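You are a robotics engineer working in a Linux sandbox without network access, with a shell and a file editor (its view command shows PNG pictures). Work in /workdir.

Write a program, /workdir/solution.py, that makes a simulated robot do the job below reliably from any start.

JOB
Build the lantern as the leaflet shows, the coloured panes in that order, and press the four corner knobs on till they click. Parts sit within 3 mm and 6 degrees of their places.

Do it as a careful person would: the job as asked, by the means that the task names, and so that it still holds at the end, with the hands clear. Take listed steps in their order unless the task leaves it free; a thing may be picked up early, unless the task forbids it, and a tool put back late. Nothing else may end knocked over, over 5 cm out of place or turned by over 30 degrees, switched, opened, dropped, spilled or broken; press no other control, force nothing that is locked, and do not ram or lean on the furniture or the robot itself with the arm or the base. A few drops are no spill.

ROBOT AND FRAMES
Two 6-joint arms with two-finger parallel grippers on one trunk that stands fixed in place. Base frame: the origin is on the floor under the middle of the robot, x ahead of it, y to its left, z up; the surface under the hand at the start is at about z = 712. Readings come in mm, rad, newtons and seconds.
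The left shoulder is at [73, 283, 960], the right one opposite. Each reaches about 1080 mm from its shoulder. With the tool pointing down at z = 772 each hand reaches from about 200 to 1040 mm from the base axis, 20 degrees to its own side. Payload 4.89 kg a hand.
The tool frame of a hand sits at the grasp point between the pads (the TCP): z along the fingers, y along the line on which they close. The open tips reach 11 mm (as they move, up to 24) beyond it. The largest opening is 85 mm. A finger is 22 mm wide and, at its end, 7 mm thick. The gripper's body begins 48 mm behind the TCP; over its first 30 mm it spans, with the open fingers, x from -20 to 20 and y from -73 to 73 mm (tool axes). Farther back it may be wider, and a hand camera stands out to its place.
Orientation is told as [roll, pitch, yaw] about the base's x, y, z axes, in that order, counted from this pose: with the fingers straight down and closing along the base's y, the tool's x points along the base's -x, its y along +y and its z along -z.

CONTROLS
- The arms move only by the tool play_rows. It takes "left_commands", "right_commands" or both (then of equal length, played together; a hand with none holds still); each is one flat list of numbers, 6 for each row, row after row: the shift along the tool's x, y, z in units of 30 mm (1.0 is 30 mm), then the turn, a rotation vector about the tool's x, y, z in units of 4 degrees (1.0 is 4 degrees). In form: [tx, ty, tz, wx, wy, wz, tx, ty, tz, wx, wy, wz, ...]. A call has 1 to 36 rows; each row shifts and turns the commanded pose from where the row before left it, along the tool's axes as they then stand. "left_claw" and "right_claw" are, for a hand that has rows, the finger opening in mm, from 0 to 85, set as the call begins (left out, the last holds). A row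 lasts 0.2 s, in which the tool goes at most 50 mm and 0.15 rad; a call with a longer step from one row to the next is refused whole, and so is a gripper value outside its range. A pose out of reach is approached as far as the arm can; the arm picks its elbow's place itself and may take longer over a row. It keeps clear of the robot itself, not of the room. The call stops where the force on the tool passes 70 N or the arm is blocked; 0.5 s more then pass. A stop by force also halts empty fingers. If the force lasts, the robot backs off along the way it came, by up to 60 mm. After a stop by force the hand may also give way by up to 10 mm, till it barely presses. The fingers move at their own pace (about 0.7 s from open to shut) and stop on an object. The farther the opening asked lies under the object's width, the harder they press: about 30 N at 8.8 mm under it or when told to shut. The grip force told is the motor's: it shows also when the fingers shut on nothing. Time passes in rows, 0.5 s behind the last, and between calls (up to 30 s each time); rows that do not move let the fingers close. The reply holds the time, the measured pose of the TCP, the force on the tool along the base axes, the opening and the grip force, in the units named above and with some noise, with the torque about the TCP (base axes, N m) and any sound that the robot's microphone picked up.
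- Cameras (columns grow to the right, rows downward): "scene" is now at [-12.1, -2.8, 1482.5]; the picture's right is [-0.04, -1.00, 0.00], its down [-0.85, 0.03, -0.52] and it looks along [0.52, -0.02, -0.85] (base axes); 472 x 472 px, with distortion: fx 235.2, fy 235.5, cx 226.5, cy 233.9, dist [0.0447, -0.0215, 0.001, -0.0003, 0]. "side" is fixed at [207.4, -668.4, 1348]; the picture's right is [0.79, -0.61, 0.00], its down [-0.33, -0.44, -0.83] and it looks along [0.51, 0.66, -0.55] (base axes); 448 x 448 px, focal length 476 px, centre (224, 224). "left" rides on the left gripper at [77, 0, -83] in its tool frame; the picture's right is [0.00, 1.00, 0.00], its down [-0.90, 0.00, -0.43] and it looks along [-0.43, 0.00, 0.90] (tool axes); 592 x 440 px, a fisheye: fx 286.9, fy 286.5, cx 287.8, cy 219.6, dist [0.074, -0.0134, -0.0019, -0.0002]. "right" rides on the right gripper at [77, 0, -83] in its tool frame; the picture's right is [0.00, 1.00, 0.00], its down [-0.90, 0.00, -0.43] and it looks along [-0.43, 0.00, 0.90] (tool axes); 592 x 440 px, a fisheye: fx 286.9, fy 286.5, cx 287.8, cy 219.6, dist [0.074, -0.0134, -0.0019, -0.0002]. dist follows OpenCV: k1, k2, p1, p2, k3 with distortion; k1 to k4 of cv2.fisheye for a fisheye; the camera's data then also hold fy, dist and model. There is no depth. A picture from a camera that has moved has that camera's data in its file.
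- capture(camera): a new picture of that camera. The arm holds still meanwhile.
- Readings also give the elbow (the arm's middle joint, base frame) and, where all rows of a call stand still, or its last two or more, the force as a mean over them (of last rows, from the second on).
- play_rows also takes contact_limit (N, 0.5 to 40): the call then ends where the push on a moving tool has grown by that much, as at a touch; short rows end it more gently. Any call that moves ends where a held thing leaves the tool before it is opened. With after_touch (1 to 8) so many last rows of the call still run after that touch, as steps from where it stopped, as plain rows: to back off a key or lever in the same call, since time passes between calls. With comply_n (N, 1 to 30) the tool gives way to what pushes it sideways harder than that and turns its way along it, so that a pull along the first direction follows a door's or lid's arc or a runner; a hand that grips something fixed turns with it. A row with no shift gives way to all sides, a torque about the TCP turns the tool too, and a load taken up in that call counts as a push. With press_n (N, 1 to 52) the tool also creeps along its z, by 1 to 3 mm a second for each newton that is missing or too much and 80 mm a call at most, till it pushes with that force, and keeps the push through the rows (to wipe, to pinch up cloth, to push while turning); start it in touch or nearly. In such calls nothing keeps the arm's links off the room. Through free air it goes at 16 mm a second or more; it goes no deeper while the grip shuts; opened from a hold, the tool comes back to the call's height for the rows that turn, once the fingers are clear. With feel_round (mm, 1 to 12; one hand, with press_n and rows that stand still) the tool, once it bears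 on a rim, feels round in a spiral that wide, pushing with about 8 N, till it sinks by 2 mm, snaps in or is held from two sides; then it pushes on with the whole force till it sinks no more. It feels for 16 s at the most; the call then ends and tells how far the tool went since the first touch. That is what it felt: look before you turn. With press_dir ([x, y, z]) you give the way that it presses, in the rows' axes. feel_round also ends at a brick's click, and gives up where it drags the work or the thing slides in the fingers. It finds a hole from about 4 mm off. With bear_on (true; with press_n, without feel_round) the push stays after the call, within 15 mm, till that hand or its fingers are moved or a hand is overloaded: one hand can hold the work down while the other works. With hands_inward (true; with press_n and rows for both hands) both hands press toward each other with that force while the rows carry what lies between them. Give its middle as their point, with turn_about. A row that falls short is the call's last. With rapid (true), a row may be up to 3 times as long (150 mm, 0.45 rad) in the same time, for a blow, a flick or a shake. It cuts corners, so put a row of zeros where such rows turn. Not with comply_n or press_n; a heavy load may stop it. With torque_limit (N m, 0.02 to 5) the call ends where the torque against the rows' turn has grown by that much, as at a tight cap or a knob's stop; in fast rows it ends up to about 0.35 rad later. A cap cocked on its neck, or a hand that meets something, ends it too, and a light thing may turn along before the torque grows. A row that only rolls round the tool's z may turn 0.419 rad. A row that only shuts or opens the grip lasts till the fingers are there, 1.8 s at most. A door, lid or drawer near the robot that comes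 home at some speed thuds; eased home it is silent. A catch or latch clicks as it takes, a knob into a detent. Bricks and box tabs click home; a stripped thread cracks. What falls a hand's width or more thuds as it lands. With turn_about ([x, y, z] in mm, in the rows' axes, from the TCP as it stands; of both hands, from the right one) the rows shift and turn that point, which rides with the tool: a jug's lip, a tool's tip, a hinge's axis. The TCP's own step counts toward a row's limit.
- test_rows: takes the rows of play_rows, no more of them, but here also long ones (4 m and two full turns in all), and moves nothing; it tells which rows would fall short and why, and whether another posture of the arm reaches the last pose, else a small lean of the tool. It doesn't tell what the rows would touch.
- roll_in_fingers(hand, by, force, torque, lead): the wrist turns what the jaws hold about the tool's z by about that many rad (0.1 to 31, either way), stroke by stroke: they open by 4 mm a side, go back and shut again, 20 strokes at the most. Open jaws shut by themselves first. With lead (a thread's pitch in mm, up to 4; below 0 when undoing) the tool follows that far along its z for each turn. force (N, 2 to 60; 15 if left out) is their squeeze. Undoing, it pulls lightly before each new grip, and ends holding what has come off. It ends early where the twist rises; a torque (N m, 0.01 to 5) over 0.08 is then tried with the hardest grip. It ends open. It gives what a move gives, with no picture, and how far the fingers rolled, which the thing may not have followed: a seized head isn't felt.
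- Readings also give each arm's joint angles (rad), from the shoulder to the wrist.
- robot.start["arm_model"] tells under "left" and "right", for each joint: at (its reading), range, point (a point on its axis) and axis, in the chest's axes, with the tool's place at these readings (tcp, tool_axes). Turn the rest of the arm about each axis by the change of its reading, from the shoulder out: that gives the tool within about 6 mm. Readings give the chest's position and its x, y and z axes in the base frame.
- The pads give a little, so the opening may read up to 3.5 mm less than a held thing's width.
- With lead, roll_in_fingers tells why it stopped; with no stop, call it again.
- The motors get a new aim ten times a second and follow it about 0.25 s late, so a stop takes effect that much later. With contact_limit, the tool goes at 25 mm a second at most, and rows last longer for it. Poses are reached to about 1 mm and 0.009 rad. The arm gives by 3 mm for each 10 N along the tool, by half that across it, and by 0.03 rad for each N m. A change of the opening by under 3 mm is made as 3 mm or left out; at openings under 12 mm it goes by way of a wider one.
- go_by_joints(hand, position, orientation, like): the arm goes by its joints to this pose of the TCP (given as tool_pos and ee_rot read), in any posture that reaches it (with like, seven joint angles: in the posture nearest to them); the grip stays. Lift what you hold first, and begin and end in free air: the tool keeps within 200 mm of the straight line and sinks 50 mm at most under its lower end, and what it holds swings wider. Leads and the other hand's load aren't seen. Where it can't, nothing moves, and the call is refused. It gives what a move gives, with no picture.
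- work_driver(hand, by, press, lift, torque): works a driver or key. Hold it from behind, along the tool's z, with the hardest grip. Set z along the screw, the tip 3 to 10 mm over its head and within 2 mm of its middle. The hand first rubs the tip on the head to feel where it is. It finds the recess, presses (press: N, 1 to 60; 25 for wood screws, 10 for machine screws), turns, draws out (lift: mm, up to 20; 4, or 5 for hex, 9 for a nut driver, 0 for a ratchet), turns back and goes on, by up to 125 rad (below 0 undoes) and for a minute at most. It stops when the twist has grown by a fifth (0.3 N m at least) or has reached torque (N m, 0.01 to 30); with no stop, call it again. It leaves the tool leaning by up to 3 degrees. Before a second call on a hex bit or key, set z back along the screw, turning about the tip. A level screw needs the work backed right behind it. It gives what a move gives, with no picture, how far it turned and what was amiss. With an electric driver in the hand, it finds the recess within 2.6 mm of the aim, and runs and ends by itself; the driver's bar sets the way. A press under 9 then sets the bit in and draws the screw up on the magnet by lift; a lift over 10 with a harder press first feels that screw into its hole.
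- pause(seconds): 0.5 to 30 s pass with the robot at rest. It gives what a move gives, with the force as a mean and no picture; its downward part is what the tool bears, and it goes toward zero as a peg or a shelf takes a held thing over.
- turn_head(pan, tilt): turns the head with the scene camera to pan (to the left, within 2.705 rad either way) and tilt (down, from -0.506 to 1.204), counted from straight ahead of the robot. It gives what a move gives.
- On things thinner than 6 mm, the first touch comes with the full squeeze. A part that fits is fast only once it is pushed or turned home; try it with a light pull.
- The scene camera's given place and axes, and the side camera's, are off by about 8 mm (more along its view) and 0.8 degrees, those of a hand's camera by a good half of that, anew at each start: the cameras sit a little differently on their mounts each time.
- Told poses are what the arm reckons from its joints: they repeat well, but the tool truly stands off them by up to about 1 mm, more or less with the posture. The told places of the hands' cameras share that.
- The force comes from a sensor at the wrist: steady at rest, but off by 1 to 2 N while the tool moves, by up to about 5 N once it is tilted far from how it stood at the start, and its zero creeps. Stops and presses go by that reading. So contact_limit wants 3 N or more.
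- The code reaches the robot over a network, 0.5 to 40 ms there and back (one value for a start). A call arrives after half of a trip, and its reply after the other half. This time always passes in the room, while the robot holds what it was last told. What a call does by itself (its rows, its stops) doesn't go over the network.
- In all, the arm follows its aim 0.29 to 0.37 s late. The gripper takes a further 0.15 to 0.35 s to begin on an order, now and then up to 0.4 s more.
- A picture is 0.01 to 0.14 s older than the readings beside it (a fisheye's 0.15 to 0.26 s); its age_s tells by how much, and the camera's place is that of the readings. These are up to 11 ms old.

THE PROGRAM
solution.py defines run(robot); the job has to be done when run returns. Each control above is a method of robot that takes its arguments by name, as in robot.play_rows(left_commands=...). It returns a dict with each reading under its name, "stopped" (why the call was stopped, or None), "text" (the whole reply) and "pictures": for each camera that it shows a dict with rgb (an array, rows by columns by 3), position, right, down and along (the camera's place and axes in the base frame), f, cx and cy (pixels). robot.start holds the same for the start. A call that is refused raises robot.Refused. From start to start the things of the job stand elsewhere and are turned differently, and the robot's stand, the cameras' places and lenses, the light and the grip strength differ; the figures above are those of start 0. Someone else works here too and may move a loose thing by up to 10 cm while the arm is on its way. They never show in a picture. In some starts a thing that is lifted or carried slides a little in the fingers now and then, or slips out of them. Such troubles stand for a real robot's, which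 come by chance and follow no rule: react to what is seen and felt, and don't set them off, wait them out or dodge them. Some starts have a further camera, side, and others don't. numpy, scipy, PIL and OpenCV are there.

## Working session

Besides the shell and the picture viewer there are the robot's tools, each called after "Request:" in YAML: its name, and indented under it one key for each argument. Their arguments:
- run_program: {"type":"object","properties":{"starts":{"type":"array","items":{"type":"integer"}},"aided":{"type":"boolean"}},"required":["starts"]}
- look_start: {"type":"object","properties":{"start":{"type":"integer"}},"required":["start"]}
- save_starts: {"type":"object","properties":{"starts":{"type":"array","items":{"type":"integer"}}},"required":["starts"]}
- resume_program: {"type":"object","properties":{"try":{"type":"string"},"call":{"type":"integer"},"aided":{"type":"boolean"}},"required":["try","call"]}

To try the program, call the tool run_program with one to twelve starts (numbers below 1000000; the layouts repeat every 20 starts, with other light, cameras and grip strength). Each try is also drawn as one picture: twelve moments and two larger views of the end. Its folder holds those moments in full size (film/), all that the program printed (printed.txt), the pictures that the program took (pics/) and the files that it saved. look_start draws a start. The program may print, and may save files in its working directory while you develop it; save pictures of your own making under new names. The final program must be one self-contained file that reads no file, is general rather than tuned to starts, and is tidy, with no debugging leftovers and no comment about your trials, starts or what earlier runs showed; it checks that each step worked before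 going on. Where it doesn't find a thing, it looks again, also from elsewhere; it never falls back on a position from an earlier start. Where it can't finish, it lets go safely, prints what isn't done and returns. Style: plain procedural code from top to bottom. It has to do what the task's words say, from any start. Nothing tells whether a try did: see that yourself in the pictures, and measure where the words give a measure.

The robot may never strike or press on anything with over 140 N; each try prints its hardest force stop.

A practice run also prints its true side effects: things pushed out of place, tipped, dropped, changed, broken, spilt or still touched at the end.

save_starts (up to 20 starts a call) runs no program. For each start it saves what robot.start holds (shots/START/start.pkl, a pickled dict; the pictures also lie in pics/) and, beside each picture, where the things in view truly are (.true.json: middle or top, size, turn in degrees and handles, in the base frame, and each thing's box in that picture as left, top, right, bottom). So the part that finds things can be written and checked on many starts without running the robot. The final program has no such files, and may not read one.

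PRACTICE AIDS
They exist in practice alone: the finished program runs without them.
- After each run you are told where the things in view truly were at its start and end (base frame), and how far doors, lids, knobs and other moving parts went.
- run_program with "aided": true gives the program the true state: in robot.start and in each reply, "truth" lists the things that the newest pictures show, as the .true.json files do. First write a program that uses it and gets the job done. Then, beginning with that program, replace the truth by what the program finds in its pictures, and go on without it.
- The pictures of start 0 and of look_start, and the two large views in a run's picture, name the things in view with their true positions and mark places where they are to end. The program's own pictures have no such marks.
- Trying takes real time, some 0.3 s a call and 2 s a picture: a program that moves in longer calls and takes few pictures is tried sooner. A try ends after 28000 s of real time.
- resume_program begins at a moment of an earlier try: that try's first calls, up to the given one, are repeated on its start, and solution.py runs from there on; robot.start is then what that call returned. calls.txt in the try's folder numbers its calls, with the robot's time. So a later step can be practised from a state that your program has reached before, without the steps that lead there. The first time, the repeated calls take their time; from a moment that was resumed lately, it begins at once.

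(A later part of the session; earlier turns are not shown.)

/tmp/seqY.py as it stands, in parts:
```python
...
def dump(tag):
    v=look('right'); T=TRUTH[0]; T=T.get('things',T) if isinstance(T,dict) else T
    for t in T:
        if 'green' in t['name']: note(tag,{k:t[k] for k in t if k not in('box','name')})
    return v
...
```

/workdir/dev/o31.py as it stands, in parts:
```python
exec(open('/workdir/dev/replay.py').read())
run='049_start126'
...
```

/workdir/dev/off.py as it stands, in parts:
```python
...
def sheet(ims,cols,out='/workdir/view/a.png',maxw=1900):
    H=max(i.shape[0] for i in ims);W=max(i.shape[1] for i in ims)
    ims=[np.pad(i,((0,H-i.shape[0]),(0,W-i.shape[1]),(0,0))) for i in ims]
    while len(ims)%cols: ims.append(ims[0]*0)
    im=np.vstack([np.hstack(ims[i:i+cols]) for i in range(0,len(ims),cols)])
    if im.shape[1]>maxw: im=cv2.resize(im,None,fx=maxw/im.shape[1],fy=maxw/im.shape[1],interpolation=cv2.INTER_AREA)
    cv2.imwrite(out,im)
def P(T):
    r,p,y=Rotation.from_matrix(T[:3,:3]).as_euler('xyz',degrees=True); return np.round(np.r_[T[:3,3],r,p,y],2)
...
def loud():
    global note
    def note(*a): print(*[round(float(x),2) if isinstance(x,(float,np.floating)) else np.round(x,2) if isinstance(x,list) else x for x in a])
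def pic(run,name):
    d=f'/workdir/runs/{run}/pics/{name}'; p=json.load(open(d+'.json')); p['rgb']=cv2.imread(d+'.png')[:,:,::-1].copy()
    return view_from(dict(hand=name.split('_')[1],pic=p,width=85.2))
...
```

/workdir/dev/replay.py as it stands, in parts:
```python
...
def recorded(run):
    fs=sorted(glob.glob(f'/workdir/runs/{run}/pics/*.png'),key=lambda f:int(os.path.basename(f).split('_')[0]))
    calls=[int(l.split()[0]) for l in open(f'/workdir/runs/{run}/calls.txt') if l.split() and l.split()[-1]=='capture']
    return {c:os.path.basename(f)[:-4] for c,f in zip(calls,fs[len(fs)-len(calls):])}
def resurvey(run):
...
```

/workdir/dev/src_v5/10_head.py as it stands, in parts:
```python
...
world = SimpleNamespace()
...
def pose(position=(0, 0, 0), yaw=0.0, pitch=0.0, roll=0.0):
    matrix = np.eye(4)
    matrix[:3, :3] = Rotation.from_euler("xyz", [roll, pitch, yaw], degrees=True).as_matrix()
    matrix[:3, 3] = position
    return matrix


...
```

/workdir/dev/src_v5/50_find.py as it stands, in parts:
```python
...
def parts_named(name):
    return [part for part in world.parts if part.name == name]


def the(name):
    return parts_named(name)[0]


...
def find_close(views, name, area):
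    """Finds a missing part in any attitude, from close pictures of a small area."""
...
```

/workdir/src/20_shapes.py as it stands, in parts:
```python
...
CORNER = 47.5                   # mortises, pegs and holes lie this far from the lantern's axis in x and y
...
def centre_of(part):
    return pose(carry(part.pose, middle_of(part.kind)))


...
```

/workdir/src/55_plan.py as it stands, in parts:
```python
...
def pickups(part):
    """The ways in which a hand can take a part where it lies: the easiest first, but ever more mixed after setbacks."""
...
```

Request:
run_program:
  starts: [140,141,142,143,144,145,146,147,148,149]

```text
start 140: the program ran to its end; ended at 782 s after 448 calls; force stops 0; side effects: none; picture: runs/074_start140/film.png
truly, at the start (base frame, mm): grooved lantern post middle [775.0, 280.0, 778.0], turned -90.0 degrees; grooved lantern post middle [775.0, 210.0, 778.0], turned -90.0 degrees; grooved lantern post middle [700.0, 280.0, 778.0], turned 0.0 degrees; grooved lantern post middle [700.0, 210.0, 778.0], turned 0.0 degrees; red resin pane middle [779.0, -355.0, 763.0], turned -90.0 degrees; yellow resin pane middle [709.0, -220.0, 763.0], turned -90.0 degrees; green resin pane middle [779.0, -220.0, 763.0], turned -90.0 degrees; blue resin pane middle [709.0, -355.0, 763.0], turned -90.0 degrees; battery tea light middle [519.0, -17.0, 735.0], turned -168.0 degrees; lantern top frame middle [590.0, -220.0, 730.0], turned -90.0 degrees; copper lantern roof middle [627.0, -359.0, 744.0], turned -115.0 degrees; corner knob middle [707.0, 165.0, 728.0], turned 160.0 degrees; corner knob middle [570.0, 167.0, 728.0], turned -77.0 degrees; corner knob middle [817.0, 213.0, 722.0], turned -170.0 degrees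; corner knob middle [565.0, 264.0, 728.0], turned -115.0 degrees; lantern base middle [705.0, -50.0, 726.0], turned -90.0 degrees
truly, at the end (base frame, mm): grooved lantern post middle [658.0, -98.0, 782.0], turned 179.0 degrees; grooved lantern post middle [753.0, -97.0, 782.0], turned -90.0 degrees; grooved lantern post middle [752.0, -3.0, 782.0], turned 1.0 degrees; grooved lantern post middle [658.0, -3.0, 782.0], turned 92.0 degrees; red resin pane middle [659.0, -51.0, 779.0], turned -90.0 degrees; yellow resin pane middle [705.0, -98.0, 779.0], turned 180.0 degrees; green resin pane middle [753.0, -50.0, 779.0], turned -90.0 degrees; blue resin pane middle [705.0, -3.0, 779.0], turned -180.0 degrees; battery tea light middle [706.0, -51.0, 747.0], turned -170.0 degrees; lantern top frame middle [705.0, -51.0, 830.0], turned 0.0 degrees; copper lantern roof middle [706.0, -50.0, 854.0], turned -90.0 degrees; corner knob middle [658.0, -98.0, 845.0], turned 175.0 degrees; corner knob middle [658.0, -3.0, 845.0], turned -91.0 degrees; corner knob middle [752.0, -3.0, 845.0], turned 160.0 degrees; corner knob middle [753.0, -97.0, 845.0], turned -145.0 degrees
truly, parts that move: left desk unit top drawer slides from 0 (shut) to 313 (open) mm: 0 at the start, 0 to 0 on the way, 0 at the end; middle desk unit top drawer slides from 0 (shut) to 313 (open) mm: 0 at the start, 0 to 0 on the way, 0 at the end
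The lantern is built.

start 141: the program ran to its end; ended at 831 s after 454 calls; force stops 0; side effects: none; picture: runs/074_start141/film.png
truly, at the start (base frame, mm): grooved lantern post middle [825.0, 280.0, 778.0], turned -90.0 degrees; grooved lantern post middle [825.0, 210.0, 778.0], turned -90.0 degrees; grooved lantern post middle [750.0, 280.0, 778.0], turned 0.0 degrees; grooved lantern post middle [750.0, 210.0, 778.0], turned 0.0 degrees; red resin pane middle [829.0, -355.0, 763.0], turned -90.0 degrees; yellow resin pane middle [759.0, -220.0, 763.0], turned -90.0 degrees; green resin pane middle [829.0, -220.0, 763.0], turned -90.0 degrees; blue resin pane middle [759.0, -355.0, 763.0], turned -90.0 degrees; battery tea light middle [674.0, 60.0, 736.0], turned 113.0 degrees; lantern top frame middle [640.0, -220.0, 730.0], turned -90.0 degrees; copper lantern roof middle [561.0, -432.0, 742.0], turned 109.0 degrees; corner knob middle [688.0, 345.0, 722.0], turned 148.0 degrees; corner knob middle [654.0, 8.0, 728.0], turned 59.0 degrees; corner knob middle [706.0, 158.0, 728.0], turned 29.0 degrees; corner knob middle [590.0, -21.0, 728.0], turned -2.0 degrees; lantern project board middle [715.0, -50.0, 724.0], turned -90.0 degrees
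truly, at the end (base frame, mm): grooved lantern post middle [802.0, -97.0, 782.0], turned -92.0 degrees; grooved lantern post middle [708.0, -97.0, 782.0], turned 180.0 degrees; grooved lantern post middle [802.0, -3.0, 782.0], turned 0.0 degrees; grooved lantern post middle [708.0, -3.0, 782.0], turned 90.0 degrees; red resin pane middle [708.0, -50.0, 779.0], turned -90.0 degrees; yellow resin pane middle [754.0, -97.0, 779.0], turned -180.0 degrees; green resin pane middle [803.0, -50.0, 779.0], turned -90.0 degrees; blue resin pane middle [755.0, -3.0, 779.0], turned -180.0 degrees; battery tea light middle [755.0, -50.0, 747.0], turned 43.0 degrees; lantern top frame middle [755.0, -50.0, 830.0], turned 180.0 degrees; copper lantern roof middle [755.0, -49.0, 854.0], turned 90.0 degrees; corner knob middle [708.0, -97.0, 845.0], turned -169.0 degrees; corner knob middle [802.0, -3.0, 845.0], turned 72.0 degrees; corner knob middle [708.0, -3.0, 845.0], turned 27.0 degrees; corner knob middle [802.0, -97.0, 845.0], turned -19.0 degrees; left desk unit top drawer middle [534.0, 533.0, 603.0], slid to 0.0 (shut 0.0, open 313.0)
truly, parts that move: left desk unit top drawer slides from 0 (shut) to 313 (open) mm: 0 at the start, 0 to 0 on the way, 0 at the end; middle desk unit top drawer slides from 0 (shut) to 313 (open) mm: 0 at the start, 0 to 0 on the way, 0 at the end
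The lantern is built.

start 142: the program ran to its end; ended at 842 s after 486 calls; force stops 0; side effects: none; picture: runs/074_start142/film.png
truly, at the start (base frame, mm): grooved lantern post middle [775.0, 180.0, 778.0], turned -90.0 degrees; grooved lantern post middle [775.0, 110.0, 778.0], turned -90.0 degrees; grooved lantern post middle [700.0, 180.0, 778.0], turned 0.0 degrees; grooved lantern post middle [700.0, 110.0, 778.0], turned 0.0 degrees; red resin pane middle [779.0, -455.0, 763.0], turned -90.0 degrees; yellow resin pane middle [709.0, -320.0, 763.0], turned -90.0 degrees; green resin pane middle [779.0, -320.0, 763.0], turned -90.0 degrees; blue resin pane middle [709.0, -455.0, 763.0], turned -90.0 degrees; battery tea light middle [600.0, 208.0, 736.0], turned 41.0 degrees; lantern top frame middle [590.0, -320.0, 730.0], turned -90.0 degrees; copper lantern roof middle [569.0, -471.0, 744.0], turned -172.0 degrees; corner knob middle [657.0, 15.0, 728.0], turned 179.0 degrees; corner knob middle [533.0, 206.0, 728.0], turned -37.0 degrees; corner knob middle [700.0, -22.0, 728.0], turned 68.0 degrees; corner knob middle [628.0, 105.0, 728.0], turned 46.0 degrees; lantern project board middle [665.0, -150.0, 724.0], turned -90.0 degrees
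truly, at the end (base frame, mm): grooved lantern post middle [660.0, -199.0, 782.0], turned -180.0 degrees; grooved lantern post middle [754.0, -104.0, 782.0], turned 0.0 degrees; grooved lantern post middle [659.0, -104.0, 782.0], turned 90.0 degrees; grooved lantern post middle [754.0, -198.0, 782.0], turned -91.0 degrees; red resin pane middle [659.0, -152.0, 779.0], turned 90.0 degrees; yellow resin pane middle [706.0, -198.0, 779.0], turned -180.0 degrees; green resin pane middle [754.0, -150.0, 779.0], turned -90.0 degrees; blue resin pane middle [706.0, -104.0, 779.0], turned 0.0 degrees; battery tea light middle [706.0, -151.0, 747.0], turned 3.0 degrees; lantern top frame middle [707.0, -151.0, 830.0], turned -180.0 degrees; copper lantern roof middle [707.0, -151.0, 854.0], turned -179.0 degrees; corner knob middle [754.0, -198.0, 845.0], turned 162.0 degrees; corner knob middle [754.0, -104.0, 845.0], turned -68.0 degrees; corner knob middle [659.0, -104.0, 845.0], turned 84.0 degrees; corner knob middle [659.0, -199.0, 845.0], turned 14.0 degrees
truly, parts that move: left desk unit top drawer slides from 0 (shut) to 313 (open) mm: 0 at the start, 0 to 0 on the way, 0 at the end; middle desk unit top drawer slides from 0 (shut) to 313 (open) mm: 0 at the start, 0 to 0 on the way, 0 at the end
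The lantern is built.

start 143: the program ran to its end; ended at 1136 s after 384 calls; force stops 0; side effects: none; picture: runs/074_start143/film.png
truly, at the start (base frame, mm): grooved lantern post middle [825.0, 130.0, 778.0], turned -90.0 degrees; grooved lantern post middle [825.0, 60.0, 778.0], turned -90.0 degrees; grooved lantern post middle [750.0, 130.0, 778.0], turned 0.0 degrees; grooved lantern post middle [750.0, 60.0, 778.0], turned 0.0 degrees; red resin pane middle [829.0, -505.0, 763.0], turned -90.0 degrees; yellow resin pane middle [759.0, -370.0, 763.0], turned -90.0 degrees; green resin pane middle [829.0, -370.0, 763.0], turned -90.0 degrees; blue resin pane middle [759.0, -505.0, 763.0], turned -90.0 degrees; battery tea light middle [662.0, -91.0, 736.0], turned 157.0 degrees; lantern top frame middle [640.0, -370.0, 730.0], turned -90.0 degrees; copper lantern roof middle [611.0, -493.0, 744.0], turned -56.0 degrees; corner knob middle [869.0, 156.0, 722.0], turned 13.0 degrees; corner knob middle [563.0, -40.0, 722.0], turned -178.0 degrees; corner knob middle [564.0, 17.0, 722.0], turned 40.0 degrees; corner knob middle [543.0, -128.0, 722.0], turned -117.0 degrees; lantern project board middle [715.0, -200.0, 724.0], turned -90.0 degrees
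truly, at the end (base frame, mm): grooved lantern post middle [825.0, 130.0, 778.0], turned -90.0 degrees; grooved lantern post middle [836.0, -178.0, 727.0], turned 160.0 degrees; grooved lantern post middle [750.0, 130.0, 778.0], turned 0.0 degrees; grooved lantern post middle [800.0, -152.0, 782.0], turned 0.0 degrees; red resin pane middle [828.0, -505.0, 763.0], turned -90.0 degrees; yellow resin pane middle [758.0, -370.0, 763.0], turned -90.0 degrees; green resin pane middle [828.0, -370.0, 763.0], turned -90.0 degrees; blue resin pane middle [758.0, -505.0, 763.0], turned -90.0 degrees; battery tea light middle [662.0, -91.0, 736.0], turned 157.0 degrees; lantern top frame middle [640.0, -370.0, 730.0], turned -90.0 degrees; copper lantern roof middle [611.0, -493.0, 744.0], turned -56.0 degrees; corner knob middle [869.0, 156.0, 722.0], turned 13.0 degrees; corner knob middle [563.0, -40.0, 722.0], turned -178.0 degrees; corner knob middle [564.0, 17.0, 722.0], turned 40.0 degrees; corner knob middle [543.0, -128.0, 722.0], turned -117.0 degrees; left desk unit top drawer middle [534.0, 383.0, 603.0], slid to 0.0 (shut 0.0, open 313.0)
truly, parts that move: left desk unit top drawer slides from 0 (shut) to 313 (open) mm: 0 at the start, 0 to 0 on the way, 0 at the end
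Stopped: a post would not go into its place
Not built in: 1 x frame, 1 x blue pane, 1 x green pane, 1 x yellow pane, 1 x red pane, 3 x post, 1 x roof, 1 x light, 4 x knob

start 144: the program ran to its end; ended at 815 s after 470 calls; force stops 0; side effects: none; picture: runs/074_start144/film.png
truly, at the start (base frame, mm): grooved lantern post middle [675.0, 280.0, 778.0], turned -90.0 degrees; grooved lantern post middle [675.0, 210.0, 778.0], turned -90.0 degrees; grooved lantern post middle [600.0, 280.0, 778.0], turned 0.0 degrees; grooved lantern post middle [600.0, 210.0, 778.0], turned 0.0 degrees; red resin pane middle [679.0, -355.0, 763.0], turned -90.0 degrees; yellow resin pane middle [609.0, -220.0, 763.0], turned -90.0 degrees; green resin pane middle [679.0, -220.0, 763.0], turned -90.0 degrees; blue resin pane middle [609.0, -355.0, 763.0], turned -90.0 degrees; battery tea light middle [437.0, 12.0, 736.0], turned 96.0 degrees; lantern top frame middle [490.0, -220.0, 730.0], turned -90.0 degrees; copper lantern roof middle [443.0, -100.0, 744.0], turned 93.0 degrees; corner knob middle [413.0, 327.0, 722.0], turned 60.0 degrees; corner knob middle [597.0, 325.0, 728.0], turned 45.0 degrees; corner knob middle [718.0, 219.0, 722.0], turned 96.0 degrees; corner knob middle [549.0, 203.0, 728.0], turned 112.0 degrees; coloured pencil middle [910.0, -363.0, 1020.0], turned -167.0 degrees
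truly, at the end (base frame, mm): grooved lantern post middle [558.0, -98.0, 783.0], turned 180.0 degrees; grooved lantern post middle [652.0, -98.0, 782.0], turned -90.0 degrees; grooved lantern post middle [653.0, -4.0, 783.0], turned 0.0 degrees; grooved lantern post middle [559.0, -4.0, 782.0], turned 89.0 degrees; red resin pane middle [558.0, -51.0, 779.0], turned -91.0 degrees; yellow resin pane middle [604.0, -98.0, 779.0], turned 0.0 degrees; green resin pane middle [652.0, -51.0, 779.0], turned -90.0 degrees; blue resin pane middle [606.0, -3.0, 779.0], turned 180.0 degrees; battery tea light middle [605.0, -51.0, 747.0], turned 41.0 degrees; lantern top frame middle [605.0, -51.0, 831.0], turned 0.0 degrees; copper lantern roof middle [605.0, -52.0, 854.0], turned 90.0 degrees; corner knob middle [653.0, -4.0, 845.0], turned 41.0 degrees; corner knob middle [652.0, -98.0, 845.0], turned 61.0 degrees; corner knob middle [558.0, -98.0, 845.0], turned 64.0 degrees; corner knob middle [559.0, -4.0, 845.0], turned 98.0 degrees
The lantern is built.

start 145: the program ran to its end; ended at 810 s after 442 calls; force stops 0; side effects: none; picture: runs/074_start145/film.png
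truly, at the start (base frame, mm): grooved lantern post middle [775.0, 130.0, 778.0], turned -90.0 degrees; grooved lantern post middle [775.0, 60.0, 778.0], turned -90.0 degrees; grooved lantern post middle [700.0, 130.0, 778.0], turned 0.0 degrees; grooved lantern post middle [700.0, 60.0, 778.0], turned 0.0 degrees; red resin pane middle [779.0, -505.0, 763.0], turned -90.0 degrees; yellow resin pane middle [709.0, -370.0, 763.0], turned -90.0 degrees; green resin pane middle [779.0, -370.0, 763.0], turned -90.0 degrees; blue resin pane middle [709.0, -505.0, 763.0], turned -90.0 degrees; battery tea light middle [614.0, -45.0, 736.0], turned 59.0 degrees; lantern top frame middle [590.0, -370.0, 730.0], turned -90.0 degrees; copper lantern roof middle [510.0, -220.0, 742.0], turned 33.0 degrees; corner knob middle [658.0, 167.0, 728.0], turned 70.0 degrees; corner knob middle [511.0, 129.0, 722.0], turned -44.0 degrees; corner knob middle [615.0, -174.0, 728.0], turned -77.0 degrees; corner knob middle [743.0, -57.0, 728.0], turned 38.0 degrees; lantern project board middle [665.0, -200.0, 724.0], turned -90.0 degrees
truly, at the end (base frame, mm): grooved lantern post middle [658.0, -153.0, 782.0], turned 91.0 degrees; grooved lantern post middle [753.0, -247.0, 782.0], turned -90.0 degrees; grooved lantern post middle [659.0, -247.0, 782.0], turned 180.0 degrees; grooved lantern post middle [753.0, -153.0, 782.0], turned 0.0 degrees; red resin pane middle [659.0, -200.0, 779.0], turned 90.0 degrees; yellow resin pane middle [705.0, -246.0, 779.0], turned 180.0 degrees; green resin pane middle [753.0, -200.0, 779.0], turned -90.0 degrees; blue resin pane middle [706.0, -153.0, 779.0], turned 0.0 degrees; battery tea light middle [705.0, -200.0, 747.0], turned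 33.0 degrees; lantern top frame middle [705.0, -200.0, 830.0], turned -180.0 degrees; copper lantern roof middle [706.0, -200.0, 854.0], turned 0.0 degrees; corner knob middle [658.0, -153.0, 845.0], turned 55.0 degrees; corner knob middle [753.0, -153.0, 845.0], turned -28.0 degrees; corner knob middle [753.0, -247.0, 845.0], turned -80.0 degrees; corner knob middle [659.0, -247.0, 845.0], turned 24.0 degrees; left desk unit top drawer middle [483.0, 383.0, 603.0], slid to 0.0 (shut 0.0, open 313.0)
truly, parts that move: left desk unit top drawer slides from 0 (shut) to 313 (open) mm: 0 at the start, 0 to 0 on the way, 0 at the end; middle desk unit top drawer slides from 0 (shut) to 313 (open) mm: 0 at the start, 0 to 0 on the way, 0 at the end
The lantern is built.

start 146: the program ran to its end; ended at 834 s after 471 calls; force stops 0; side effects: none; picture: runs/074_start146/film.png
truly, at the start (base frame, mm): grooved lantern post middle [675.0, 280.0, 778.0], turned -90.0 degrees; grooved lantern post middle [675.0, 210.0, 778.0], turned -90.0 degrees; grooved lantern post middle [600.0, 280.0, 778.0], turned 0.0 degrees; grooved lantern post middle [600.0, 210.0, 778.0], turned 0.0 degrees; red resin pane middle [679.0, -355.0, 763.0], turned -90.0 degrees; yellow resin pane middle [609.0, -220.0, 763.0], turned -90.0 degrees; green resin pane middle [679.0, -220.0, 763.0], turned -90.0 degrees; blue resin pane middle [609.0, -355.0, 763.0], turned -90.0 degrees; battery tea light middle [465.0, 53.0, 736.0], turned -89.0 degrees; lantern top frame middle [490.0, -220.0, 730.0], turned -90.0 degrees; copper lantern roof middle [451.0, -369.0, 744.0], turned 28.0 degrees; corner knob middle [607.0, 60.0, 728.0], turned 26.0 degrees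; corner knob middle [563.0, 170.0, 728.0], turned -50.0 degrees; corner knob middle [506.0, 138.0, 728.0], turned 140.0 degrees; corner knob middle [482.0, -103.0, 728.0], turned 145.0 degrees; lantern base middle [605.0, -50.0, 726.0], turned -90.0 degrees
truly, at the end (base frame, mm): grooved lantern post middle [559.0, -97.0, 782.0], turned 180.0 degrees; grooved lantern post middle [653.0, -97.0, 782.0], turned -90.0 degrees; grooved lantern post middle [653.0, -3.0, 782.0], turned 0.0 degrees; grooved lantern post middle [559.0, -3.0, 782.0], turned 90.0 degrees; red resin pane middle [559.0, -50.0, 779.0], turned -90.0 degrees; yellow resin pane middle [606.0, -97.0, 779.0], turned 0.0 degrees; green resin pane middle [653.0, -51.0, 779.0], turned -90.0 degrees; blue resin pane middle [606.0, -3.0, 779.0], turned 180.0 degrees; battery tea light middle [607.0, -50.0, 747.0], turned -130.0 degrees; lantern top frame middle [606.0, -50.0, 830.0], turned 0.0 degrees; copper lantern roof middle [607.0, -50.0, 854.0], turned 90.0 degrees; corner knob middle [653.0, -97.0, 845.0], turned -3.0 degrees; corner knob middle [559.0, -97.0, 845.0], turned -64.0 degrees; corner knob middle [559.0, -3.0, 845.0], turned 127.0 degrees; corner knob middle [653.0, -3.0, 845.0], turned 146.0 degrees
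The lantern is built.

start 147: the program ran to its end; ended at 797 s after 461 calls; force stops 0; side effects: none; picture: runs/074_start147/film.png
truly, at the start (base frame, mm): grooved lantern post middle [725.0, 230.0, 778.0], turned -90.0 degrees; grooved lantern post middle [725.0, 160.0, 778.0], turned -90.0 degrees; grooved lantern post middle [650.0, 230.0, 778.0], turned 0.0 degrees; grooved lantern post middle [650.0, 160.0, 778.0], turned 0.0 degrees; red resin pane middle [729.0, -405.0, 763.0], turned -90.0 degrees; yellow resin pane middle [659.0, -270.0, 763.0], turned -90.0 degrees; green resin pane middle [729.0, -270.0, 763.0], turned -90.0 degrees; blue resin pane middle [659.0, -405.0, 763.0], turned -90.0 degrees; battery tea light middle [648.0, 288.0, 734.0], turned 128.0 degrees; lantern top frame middle [540.0, -270.0, 730.0], turned -90.0 degrees; copper lantern roof middle [585.0, -456.0, 744.0], turned -83.0 degrees; corner knob middle [720.0, 111.0, 728.0], turned 151.0 degrees; corner knob middle [578.0, 190.0, 728.0], turned 161.0 degrees; corner knob middle [684.0, 227.0, 728.0], turned 98.0 degrees; corner knob middle [723.0, 274.0, 728.0], turned 159.0 degrees; twine roll middle [973.0, -211.0, 958.0], turned -90.0 degrees
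truly, at the end (base frame, mm): grooved lantern post middle [608.0, -147.0, 782.0], turned -179.0 degrees; grooved lantern post middle [702.0, -147.0, 782.0], turned -90.0 degrees; grooved lantern post middle [702.0, -53.0, 782.0], turned 0.0 degrees; grooved lantern post middle [608.0, -53.0, 782.0], turned 90.0 degrees; red resin pane middle [607.0, -100.0, 779.0], turned -90.0 degrees; yellow resin pane middle [655.0, -148.0, 779.0], turned 180.0 degrees; green resin pane middle [702.0, -100.0, 779.0], turned -90.0 degrees; blue resin pane middle [655.0, -53.0, 779.0], turned 180.0 degrees; battery tea light middle [654.0, -100.0, 747.0], turned -160.0 degrees; lantern top frame middle [655.0, -100.0, 831.0], turned 180.0 degrees; copper lantern roof middle [656.0, -101.0, 854.0], turned -90.0 degrees; corner knob middle [702.0, -53.0, 845.0], turned 122.0 degrees; corner knob middle [702.0, -147.0, 845.0], turned 148.0 degrees; corner knob middle [608.0, -53.0, 845.0], turned 70.0 degrees; corner knob middle [608.0, -147.0, 845.0], turned 174.0 degrees
truly, parts that move: left desk unit top drawer slides from 0 (shut) to 313 (open) mm: 0 at the start, 0 to 0 on the way, 0 at the end; middle desk unit top drawer slides from 0 (shut) to 313 (open) mm: 0 at the start, 0 to 0 on the way, 0 at the end
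The lantern is built.

start 148: the program ran to its end; ended at 800 s after 446 calls; force stops 0; side effects: none; picture: runs/074_start148/film.png
truly, at the start (base frame, mm): grooved lantern post middle [825.0, 180.0, 778.0], turned -90.0 degrees; grooved lantern post middle [825.0, 110.0, 778.0], turned -90.0 degrees; grooved lantern post middle [750.0, 180.0, 778.0], turned 0.0 degrees; grooved lantern post middle [750.0, 110.0, 778.0], turned 0.0 degrees; red resin pane middle [829.0, -455.0, 763.0], turned -90.0 degrees; yellow resin pane middle [759.0, -320.0, 763.0], turned -90.0 degrees; green resin pane middle [829.0, -320.0, 763.0], turned -90.0 degrees; blue resin pane middle [759.0, -455.0, 763.0], turned -90.0 degrees; battery tea light middle [692.0, 47.0, 736.0], turned 135.0 degrees; lantern top frame middle [640.0, -320.0, 730.0], turned -90.0 degrees; copper lantern roof middle [593.0, -201.0, 744.0], turned -94.0 degrees; corner knob middle [563.0, 147.0, 722.0], turned -27.0 degrees; corner knob middle [645.0, -111.0, 728.0], turned -107.0 degrees; corner knob middle [730.0, -49.0, 728.0], turned 66.0 degrees; corner knob middle [643.0, -17.0, 728.0], turned -103.0 degrees; lantern project board middle [715.0, -150.0, 724.0], turned -90.0 degrees
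truly, at the end (base frame, mm): grooved lantern post middle [708.0, -197.0, 782.0], turned 179.0 degrees; grooved lantern post middle [708.0, -103.0, 782.0], turned 92.0 degrees; grooved lantern post middle [802.0, -103.0, 782.0], turned 0.0 degrees; grooved lantern post middle [802.0, -197.0, 782.0], turned -90.0 degrees; red resin pane middle [708.0, -151.0, 779.0], turned 90.0 degrees; yellow resin pane middle [755.0, -197.0, 779.0], turned 180.0 degrees; green resin pane middle [803.0, -151.0, 779.0], turned -90.0 degrees; blue resin pane middle [754.0, -103.0, 779.0], turned 0.0 degrees; battery tea light middle [753.0, -150.0, 747.0], turned 101.0 degrees; lantern top frame middle [755.0, -149.0, 830.0], turned -180.0 degrees; copper lantern roof middle [756.0, -150.0, 854.0], turned -90.0 degrees; corner knob middle [802.0, -103.0, 845.0], turned -11.0 degrees; corner knob middle [802.0, -197.0, 845.0], turned -122.0 degrees; corner knob middle [708.0, -197.0, 845.0], turned 95.0 degrees; corner knob middle [708.0, -103.0, 845.0], turned -102.0 degrees; left desk unit top drawer middle [533.0, 433.0, 603.0], slid to 0.0 (shut 0.0, open 313.0)
truly, parts that move: left desk unit top drawer slides from 0 (shut) to 313 (open) mm: 0 at the start, 0 to 0 on the way, 0 at the end; middle desk unit top drawer slides from 0 (shut) to 313 (open) mm: 0 at the start, 0 to 0 on the way, 0 at the end
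The lantern is built.

start 149: the program ran to its end; ended at 771 s after 454 calls; force stops 0; side effects: none; picture: runs/074_start149/film.png
truly, at the start (base frame, mm): grooved lantern post middle [825.0, 230.0, 778.0], turned -90.0 degrees; grooved lantern post middle [825.0, 160.0, 778.0], turned -90.0 degrees; grooved lantern post middle [750.0, 230.0, 778.0], turned 0.0 degrees; grooved lantern post middle [750.0, 160.0, 778.0], turned 0.0 degrees; red resin pane middle [829.0, -405.0, 763.0], turned -90.0 degrees; yellow resin pane middle [759.0, -270.0, 763.0], turned -90.0 degrees; green resin pane middle [829.0, -270.0, 763.0], turned -90.0 degrees; blue resin pane middle [759.0, -405.0, 763.0], turned -90.0 degrees; battery tea light middle [715.0, 274.0, 736.0], turned -173.0 degrees; lantern top frame middle [640.0, -270.0, 730.0], turned -90.0 degrees; copper lantern roof middle [685.0, -390.0, 744.0], turned -7.0 degrees; corner knob middle [869.0, 221.0, 722.0], turned 13.0 degrees; corner knob middle [564.0, -115.0, 722.0], turned 35.0 degrees; corner knob middle [640.0, 195.0, 728.0], turned -36.0 degrees; corner knob middle [745.0, -199.0, 728.0], turned 83.0 degrees; lantern base middle [755.0, -100.0, 726.0], turned -90.0 degrees
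truly, at the end (base frame, mm): grooved lantern post middle [802.0, -147.0, 782.0], turned -88.0 degrees; grooved lantern post middle [708.0, -147.0, 782.0], turned -180.0 degrees; grooved lantern post middle [802.0, -53.0, 782.0], turned -1.0 degrees; grooved lantern post middle [708.0, -53.0, 782.0], turned 90.0 degrees; red resin pane middle [708.0, -99.0, 779.0], turned -90.0 degrees; yellow resin pane middle [754.0, -147.0, 779.0], turned 180.0 degrees; green resin pane middle [802.0, -101.0, 779.0], turned -90.0 degrees; blue resin pane middle [755.0, -53.0, 779.0], turned 180.0 degrees; battery tea light middle [754.0, -100.0, 747.0], turned -156.0 degrees; lantern top frame middle [755.0, -100.0, 830.0], turned -180.0 degrees; copper lantern roof middle [755.0, -101.0, 854.0], turned 0.0 degrees; corner knob middle [802.0, -53.0, 845.0], turned -17.0 degrees; corner knob middle [708.0, -147.0, 845.0], turned 50.0 degrees; corner knob middle [802.0, -147.0, 845.0], turned -65.0 degrees; corner knob middle [708.0, -53.0, 845.0], turned 38.0 degrees; left desk unit top drawer middle [534.0, 483.0, 603.0], slid to 0.0 (shut 0.0, open 313.0)
truly, parts that move: left desk unit top drawer slides from 0 (shut) to 313 (open) mm: 0 at the start, 0 to 0 on the way, 0 at the end; middle desk unit top drawer slides from 0 (shut) to 313 (open) mm: 0 at the start, 0 to 0 on the way, 0 at the end
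The lantern is built.
```

View /workdir/runs/074_start143/film.png

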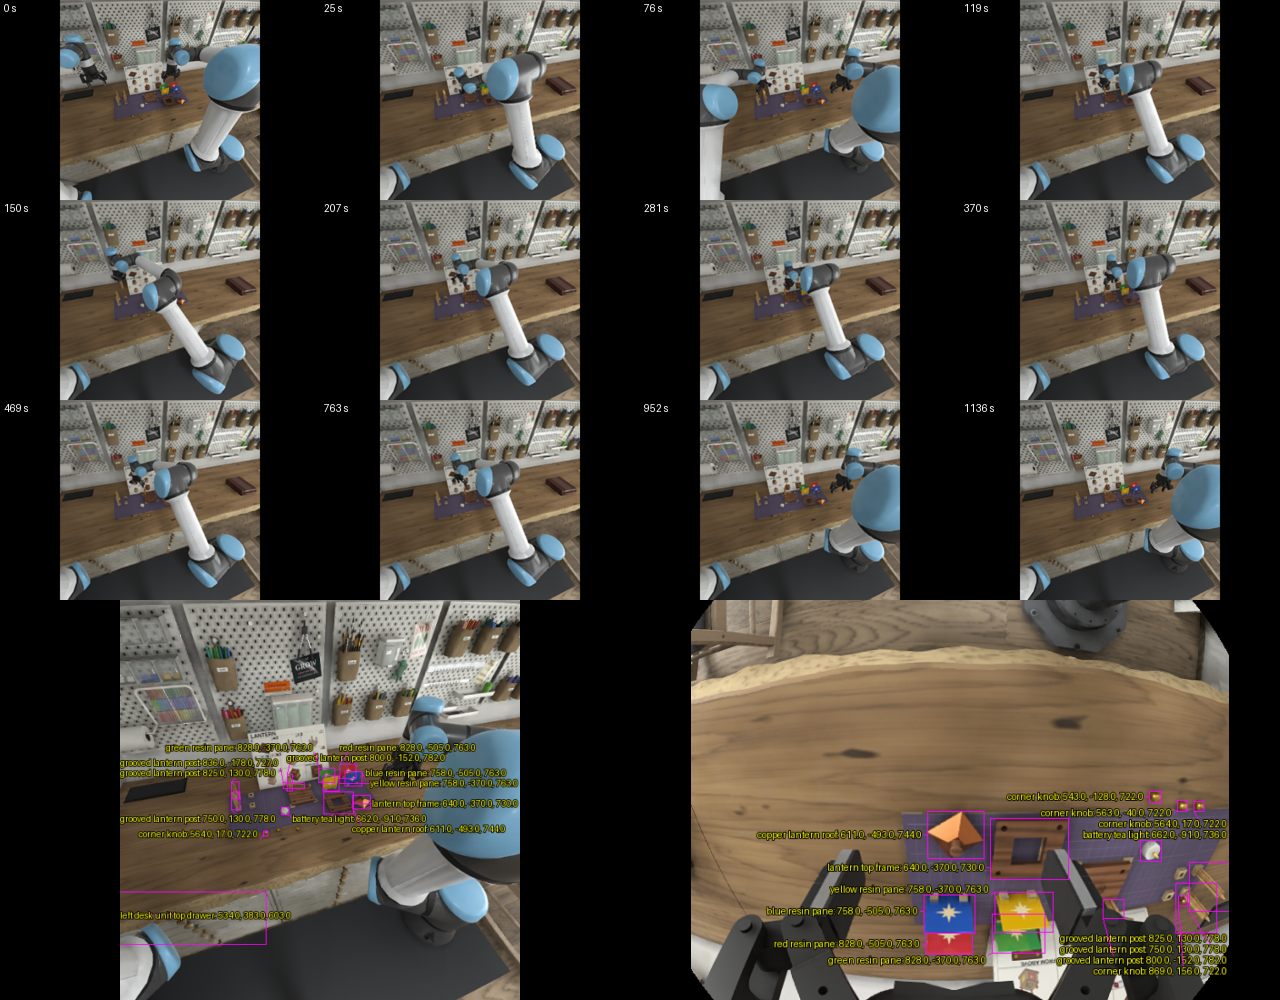

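```bash
cd /workdir; cat dev/replay.py; ls runs/074_start143 runs/074_start143/pics | head -60; wc -l runs/074_start143/calls.txt
```

```text
"""re-runs the survey's perception on a run's recorded pictures"""
exec(open('/workdir/dev/off.py').read())
def recorded(run):
    fs=sorted(glob.glob(f'/workdir/runs/{run}/pics/*.png'),key=lambda f:int(os.path.basename(f).split('_')[0]))
    calls=[int(l.split()[0]) for l in open(f'/workdir/runs/{run}/calls.txt') if l.split() and l.split()[-1]=='capture']
    return {c:os.path.basename(f)[:-4] for c,f in zip(calls,fs[len(fs)-len(calls):])}
def resurvey(run):
    global look,go,move,travel,call_up,search
    s=int(run.split('start')[1]); st=pickle.load(open(f'/workdir/shots/{s%20}/start.pkl','rb')); begin(SimpleNamespace(start=st))
    for h in HANDS:
        d=f'/workdir/runs/{run}/pics/000_{h}'; st['pictures'][h]=dict(json.load(open(d+'.json')),rgb=cv2.imread(d+'.png')[:,:,::-1].copy())
    R=recorded(run); it=iter(R.values())
    look=lambda hand: pic(run,next(it))
    go=move=travel=lambda *a,**k: True
    call_up=search=lambda *a: None
    survey()
    return R
runs/074_start143:
calls.txt
film
film.png
pics
printed.txt
solution.py

runs/074_start143/pics:
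000_left.json
000_left.png
000_right.json
000_right.png
000_scene.json
000_scene.png
000_side.json
000_side.png
002_left.json
002_left.png
004_right.json
004_right.png
007_left.json
007_left.png
009_right.json
009_right.png
013_right.json
013_right.png
016_right.json
016_right.png
018_right.json
018_right.png
021_right.json
021_right.png
023_right.json
023_right.png
027_left.json
027_left.png
030_left.json
030_left.png
032_left.json
032_left.png
035_left.json
035_left.png
037_left.json
037_left.png
040_left.json
040_left.png
042_left.json
042_left.png
045_left.json
045_left.png
050_right.json
050_right.png
053_right.json
053_right.png
063_right.json
063_right.png
065_right.json
065_right.png
075_right.json
384 runs/074_start143/calls.txt
```

```bash
cd /workdir && cat > /tmp/w1.py <<'P'
exec(open('/workdir/dev/replay.py').read())
R=recorded('074_start143'); ks=sorted(R)
print([(k,R[k][4]) for k in ks])
ims=[]
for k in [k for k in ks if 88<=k<=175][:20]:
    im=cv2.imread(f'/workdir/runs/074_start143/pics/{R[k]}.png')[::-1,::-1].copy(); cv2.putText(im,str(k),(5,30),0,1,(0,255,255),2); ims.append(im)
sheet(ims,5)
P
python3 /tmp/w1.py
```

```text
[(2, 'l'), (4, 'r'), (6, 'l'), (8, 'r'), (11, 'r'), (13, 'r'), (15, 'r'), (17, 'r'), (19, 'r'), (22, 'l'), (24, 'l'), (26, 'l'), (28, 'l'), (30, 'l'), (32, 'l'), (34, 'l'), (36, 'l'), (39, 'r'), (42, 'r'), (50, 'r'), (52, 'r'), (60, 'r'), (63, 'r'), (66, 'r'), (74, 'r'), (79, 'r'), (81, 'r'), (83, 'r'), (94, 'r'), (96, 'r'), (98, 'r'), (109, 'r'), (111, 'r'), (113, 'r'), (124, 'r'), (126, 'r'), (128, 'r'), (138, 'r'), (140, 'r'), (142, 'r'), (152, 'r'), (154, 'r'), (156, 'r'), (167, 'r'), (169, 'r'), (171, 'r'), (182, 'r'), (184, 'r'), (186, 'r'), (196, 'r'), (198, 'r'), (200, 'r'), (210, 'r'), (212, 'r'), (214, 'r'), (218, 'l'),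 (221, 'r'), (223, 'l'), (226, 'r'), (229, 'r'), (231, 'r'), (233, 'r'), (244, 'r'), (246, 'r'), (248, 'r'), (259, 'r'), (261, 'r'), (263, 'r'), (274, 'r'), (276, 'r'), (278, 'r'), (288, 'r'), (290, 'r'), (292, 'r'), (303, 'r'), (305, 'r'), (307, 'r'), (318, 'r'), (320, 'r'), (322, 'r'), (334, 'r'), (336, 'r'), (338, 'r'), (349, 'r'), (351, 'r'), (353, 'r'), (364, 'r'), (366, 'r'), (368, 'r'), (379, 'r'), (381, 'r'), (383, 'r')]
```

View /workdir/view/a.png

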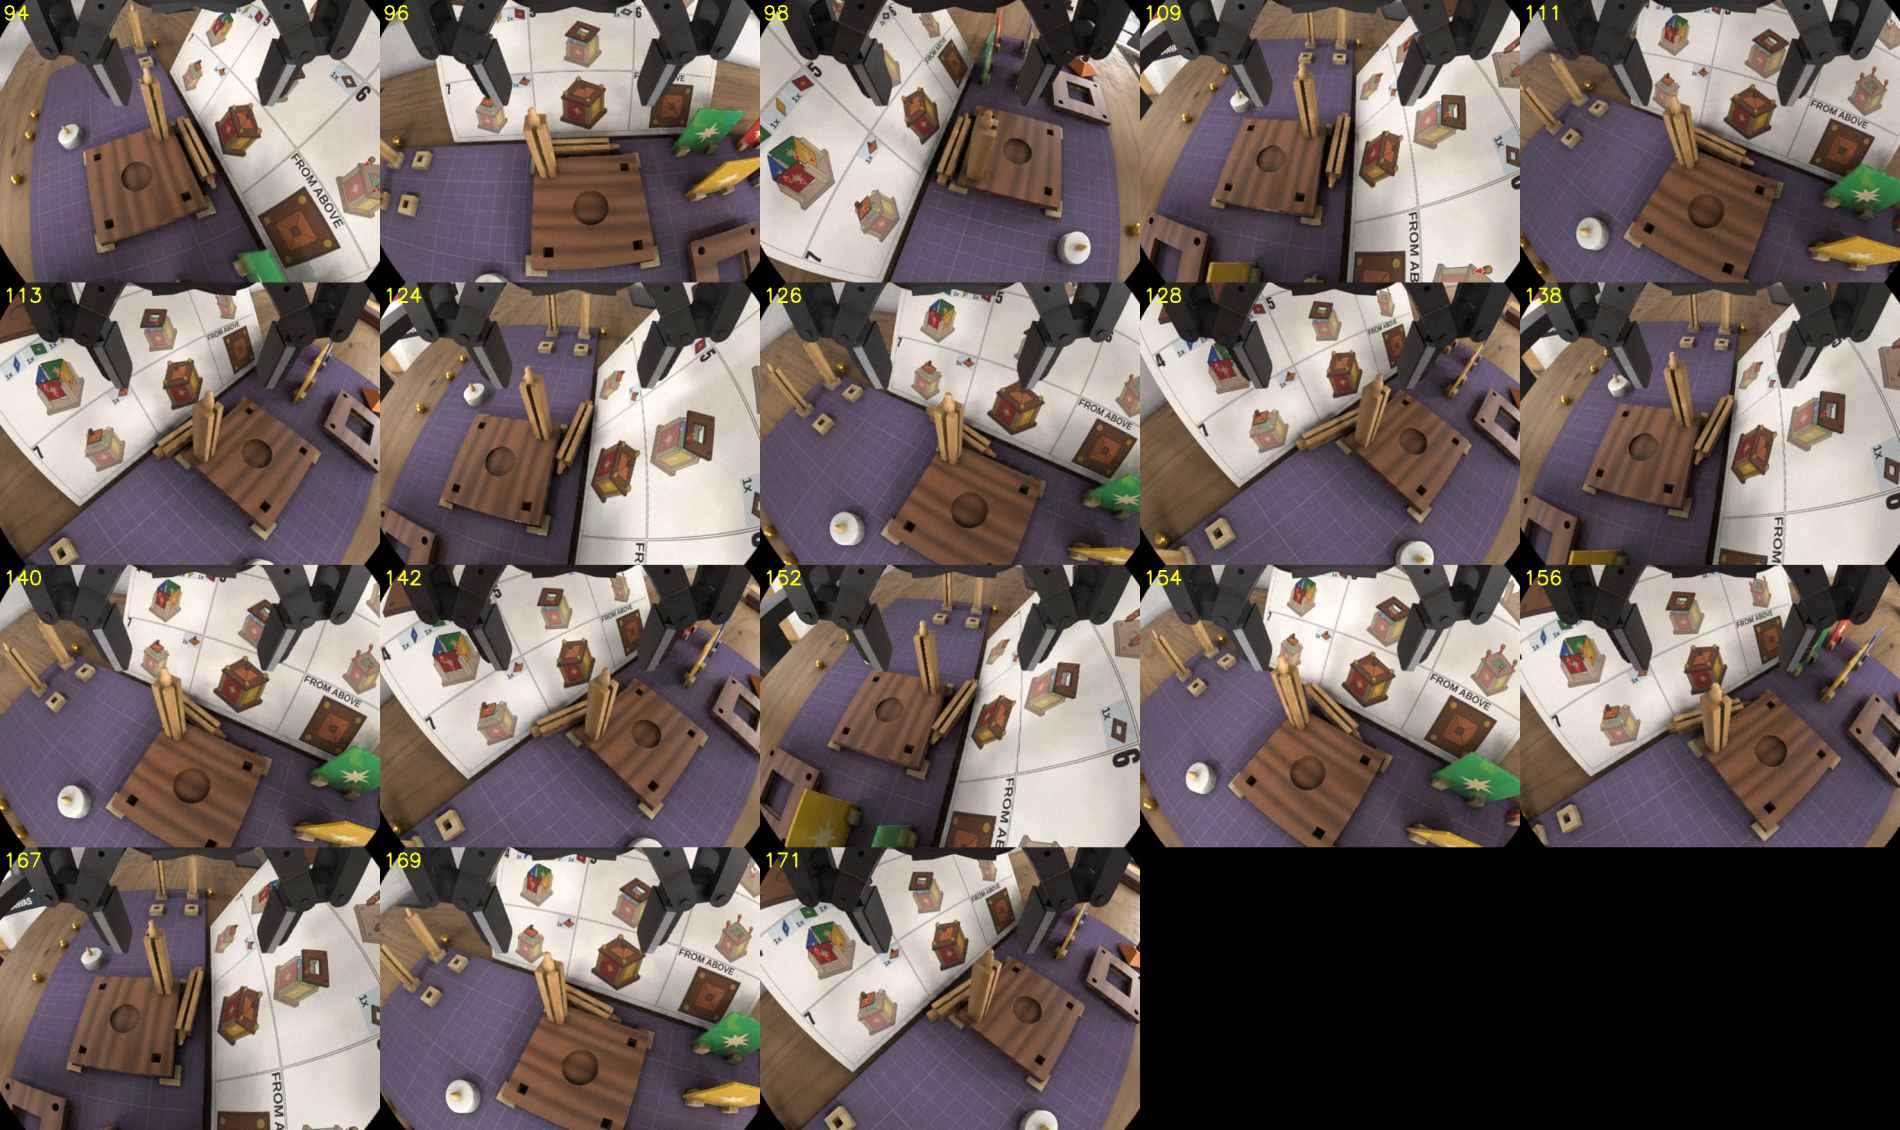

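```bash
cd /workdir && cat > /tmp/w2.py <<'P'
exec(open('/workdir/dev/replay.py').read())
run='074_start143'
R=resurvey(run)
world.setbacks=0; world.misses=[]
base=the('base'); print(P(base.pose),P(the('leaflet').pose),P(world.board))
posts=sorted(parts_named('post'),key=lambda p:p.pose[1,3])
posts[0].pose=base.pose@pose((CORNER,CORNER,0)); posts[0].built=True; posts[0].holder=None
world.parts.remove(posts[1])
loud(); found=[]
for ks in ((79,81,83),(94,96,98),(109,111,113),(124,126,128),(138,140,142),(152,154,156),(167,169,171),(379,381,383)):
    views=[pic(run,R[k]) for k in ks]; old=list(world.parts)
    _n=note; note=lambda *a:None
    find_close(views,'post',(pose((835,-190,728)),np.array([130,130]))); note=_n
    new=[p for p in world.parts if all(p is not q for q in old)]
    for p in new: print(ks,P(p.pose),P(centre_of(p))[:3],'pickups',len(pickups(p))); found.append(p.pose)
    world.parts=old
pickle.dump(({k:v for k,v in vars(world).items() if k not in('robot',)},found),open('/tmp/w143.pkl','wb'))
P
python3 /tmp/w2.py 2>&1 | tail -14; sed -n '/^BASE_HEIGHT\|^POST_HEIGHT\|^CORNER\|^BOARD\|^TENON\|^CELL/p' src/*.py; sed -n '/^def base_shape/,/^def frame_shape/p' src/20_shapes.py; sed -n '/^def gripper_solids/,$p' src/20_shapes.py; grep -n '"stops"' src/20_shapes.py
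```

```text
[ 754.61 -200.24  733.6    -0.04   -0.18   -0.01] [ 754.61 -200.24  733.6     0.      0.     -0.01] [ 714.94 -200.27  717.91    0.01   -0.     -0.01]
(79, 81, 83) [ 838.39 -107.28  726.38  -90.22    1.21  178.73] [ 837.32 -155.77  726.19] pickups 0
(94, 96, 98) [ 837.82 -140.06  726.91  -89.98    0.69  179.64] [ 837.52 -188.56  726.93] pickups 0
(109, 111, 113) [ 845.12 -120.78  726.23  -89.77    1.17  174.8 ] [ 840.72 -169.08  726.43] pickups 0
(124, 126, 128) [852.12 -95.34 726.48 -90.14   0.89 167.7 ] [ 841.79 -142.72  726.36] pickups 0
(138, 140, 142) [ 853.79 -104.81  726.19  -90.02    0.27  164.97] [ 841.21 -151.65  726.17] pickups 0
(152, 154, 156) [ 855.73 -127.3   726.16  -90.16    0.72  162.93] [ 841.49 -173.66  726.02] pickups 0
(167, 169, 171) [ 841.57 -122.17  726.91   33.74   84.7   -64.33] [ 834.7  -170.03  730.63] pickups 0
(379, 381, 383) [ 844.7  -129.96  729.88  -92.76    7.83  169.64] [ 836.3  -177.67  727.56] pickups 0
BOARD_Z = TABLE_Z + 6.0
BOARD = np.array([140.0, 380.0])    # half its size
CORNER = 47.5                   # mortises, pegs and holes lie this far from the lantern's axis in x and y
CORNERS = [(CORNER, CORNER), (-CORNER, CORNER), (-CORNER, -CORNER), (CORNER, -CORNER)]
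BASE_HEIGHT = 16.0
TENON = 11.0
POST_HEIGHT = 92.0
CELL = 2.0
def base_shape():
    """Origin in the middle of the top face."""
    body = block((-65, 65), (-65, 65), (-BASE_HEIGHT, 0))
    edges = loop(square(65, 0)) + loop(circle(20.5, 0))
    for x, y in CORNERS:
        edges += 2 * loop(square(5.3, 0, x, y))
    return shape(edges, [body])


def post_shape():
    """Origin on the axis at the shoulder above the tenon; the grooves face -x and -y."""
    section = [(9, 9), (-9, 9), (-9, 2.1), (-4, 2.1), (-4, -2.1), (-9, -2.1), (-9, -9),
               (-2.1, -9), (-2.1, -4), (2.1, -4), (2.1, -9), (9, -9)]
    edges = [((x, y, 0), (x, y, POST_HEIGHT)) for x, y in section if max(abs(x), abs(y)) == 9]
    edges += 2 * (loop([(x, y, POST_HEIGHT) for x, y in section]) + loop([(x, y, 0) for x, y in section]))
    tenon = block((-5, 5), (-5, 5), (-TENON, 0))
    solids = [block((-9, 9), (-9, 9), (0, POST_HEIGHT)), tenon, turned_solid(PEG[:2], 0.2), turned_solid(PEG[2:], 0.2)]
    return shape(edges + block_edges(tenon) + loop(square(5, -TENON)), solids, [PEG])


def pane_shape():
    """Origin in the middle of the lower edge; x runs along that edge."""
    body = block((-42.5, 42.5), (-1.5, 1.5), (0, PANE_HEIGHT))
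    edges = block_edges(body)
    ends = [(a, b) for a, b in edges if a[1] != b[1]]
    return shape(edges + 5 * ends, [body])


def frame_shape():
def gripper_solids(width):
    """Corner points of the pads, links and palm in the tool frame."""
    tip, inner = fingertip(width), width / 2
    pad = block((-11, 11), (inner, inner + 7), (tip,)) + block((-11, 11), (inner, inner + 13), (tip - 7, tip - 37))
    link = (block((-14, 14), (inner + 2.5, inner + 30), (tip - 44, tip - 54))
            + block((-14, 14), (inner + 2.5, inner + 14), (tip - 36,))
            + block((-20, 20), (inner + 6, inner + 24), (tip - 48,))
            + block((-20, 20), (6, 64 + width / 9), (-62, -82)))
    fingers = [np.array(piece) * (1, side, 1) for piece in (pad, link) for side in (1, -1)]
    return fingers + [np.array(block((-20, 20), (-40, 40), (-54, -90)))]


171:    "stops": holder_shape([block((48 * x, 72 * x), (48 * y, 72 * y), (-16, -4)) for x, y, _ in square(1, 0)]),
173:HOLDERS = {"post": "stand", "pane": "rack", "frame": "rails", "base": "stops"}
```

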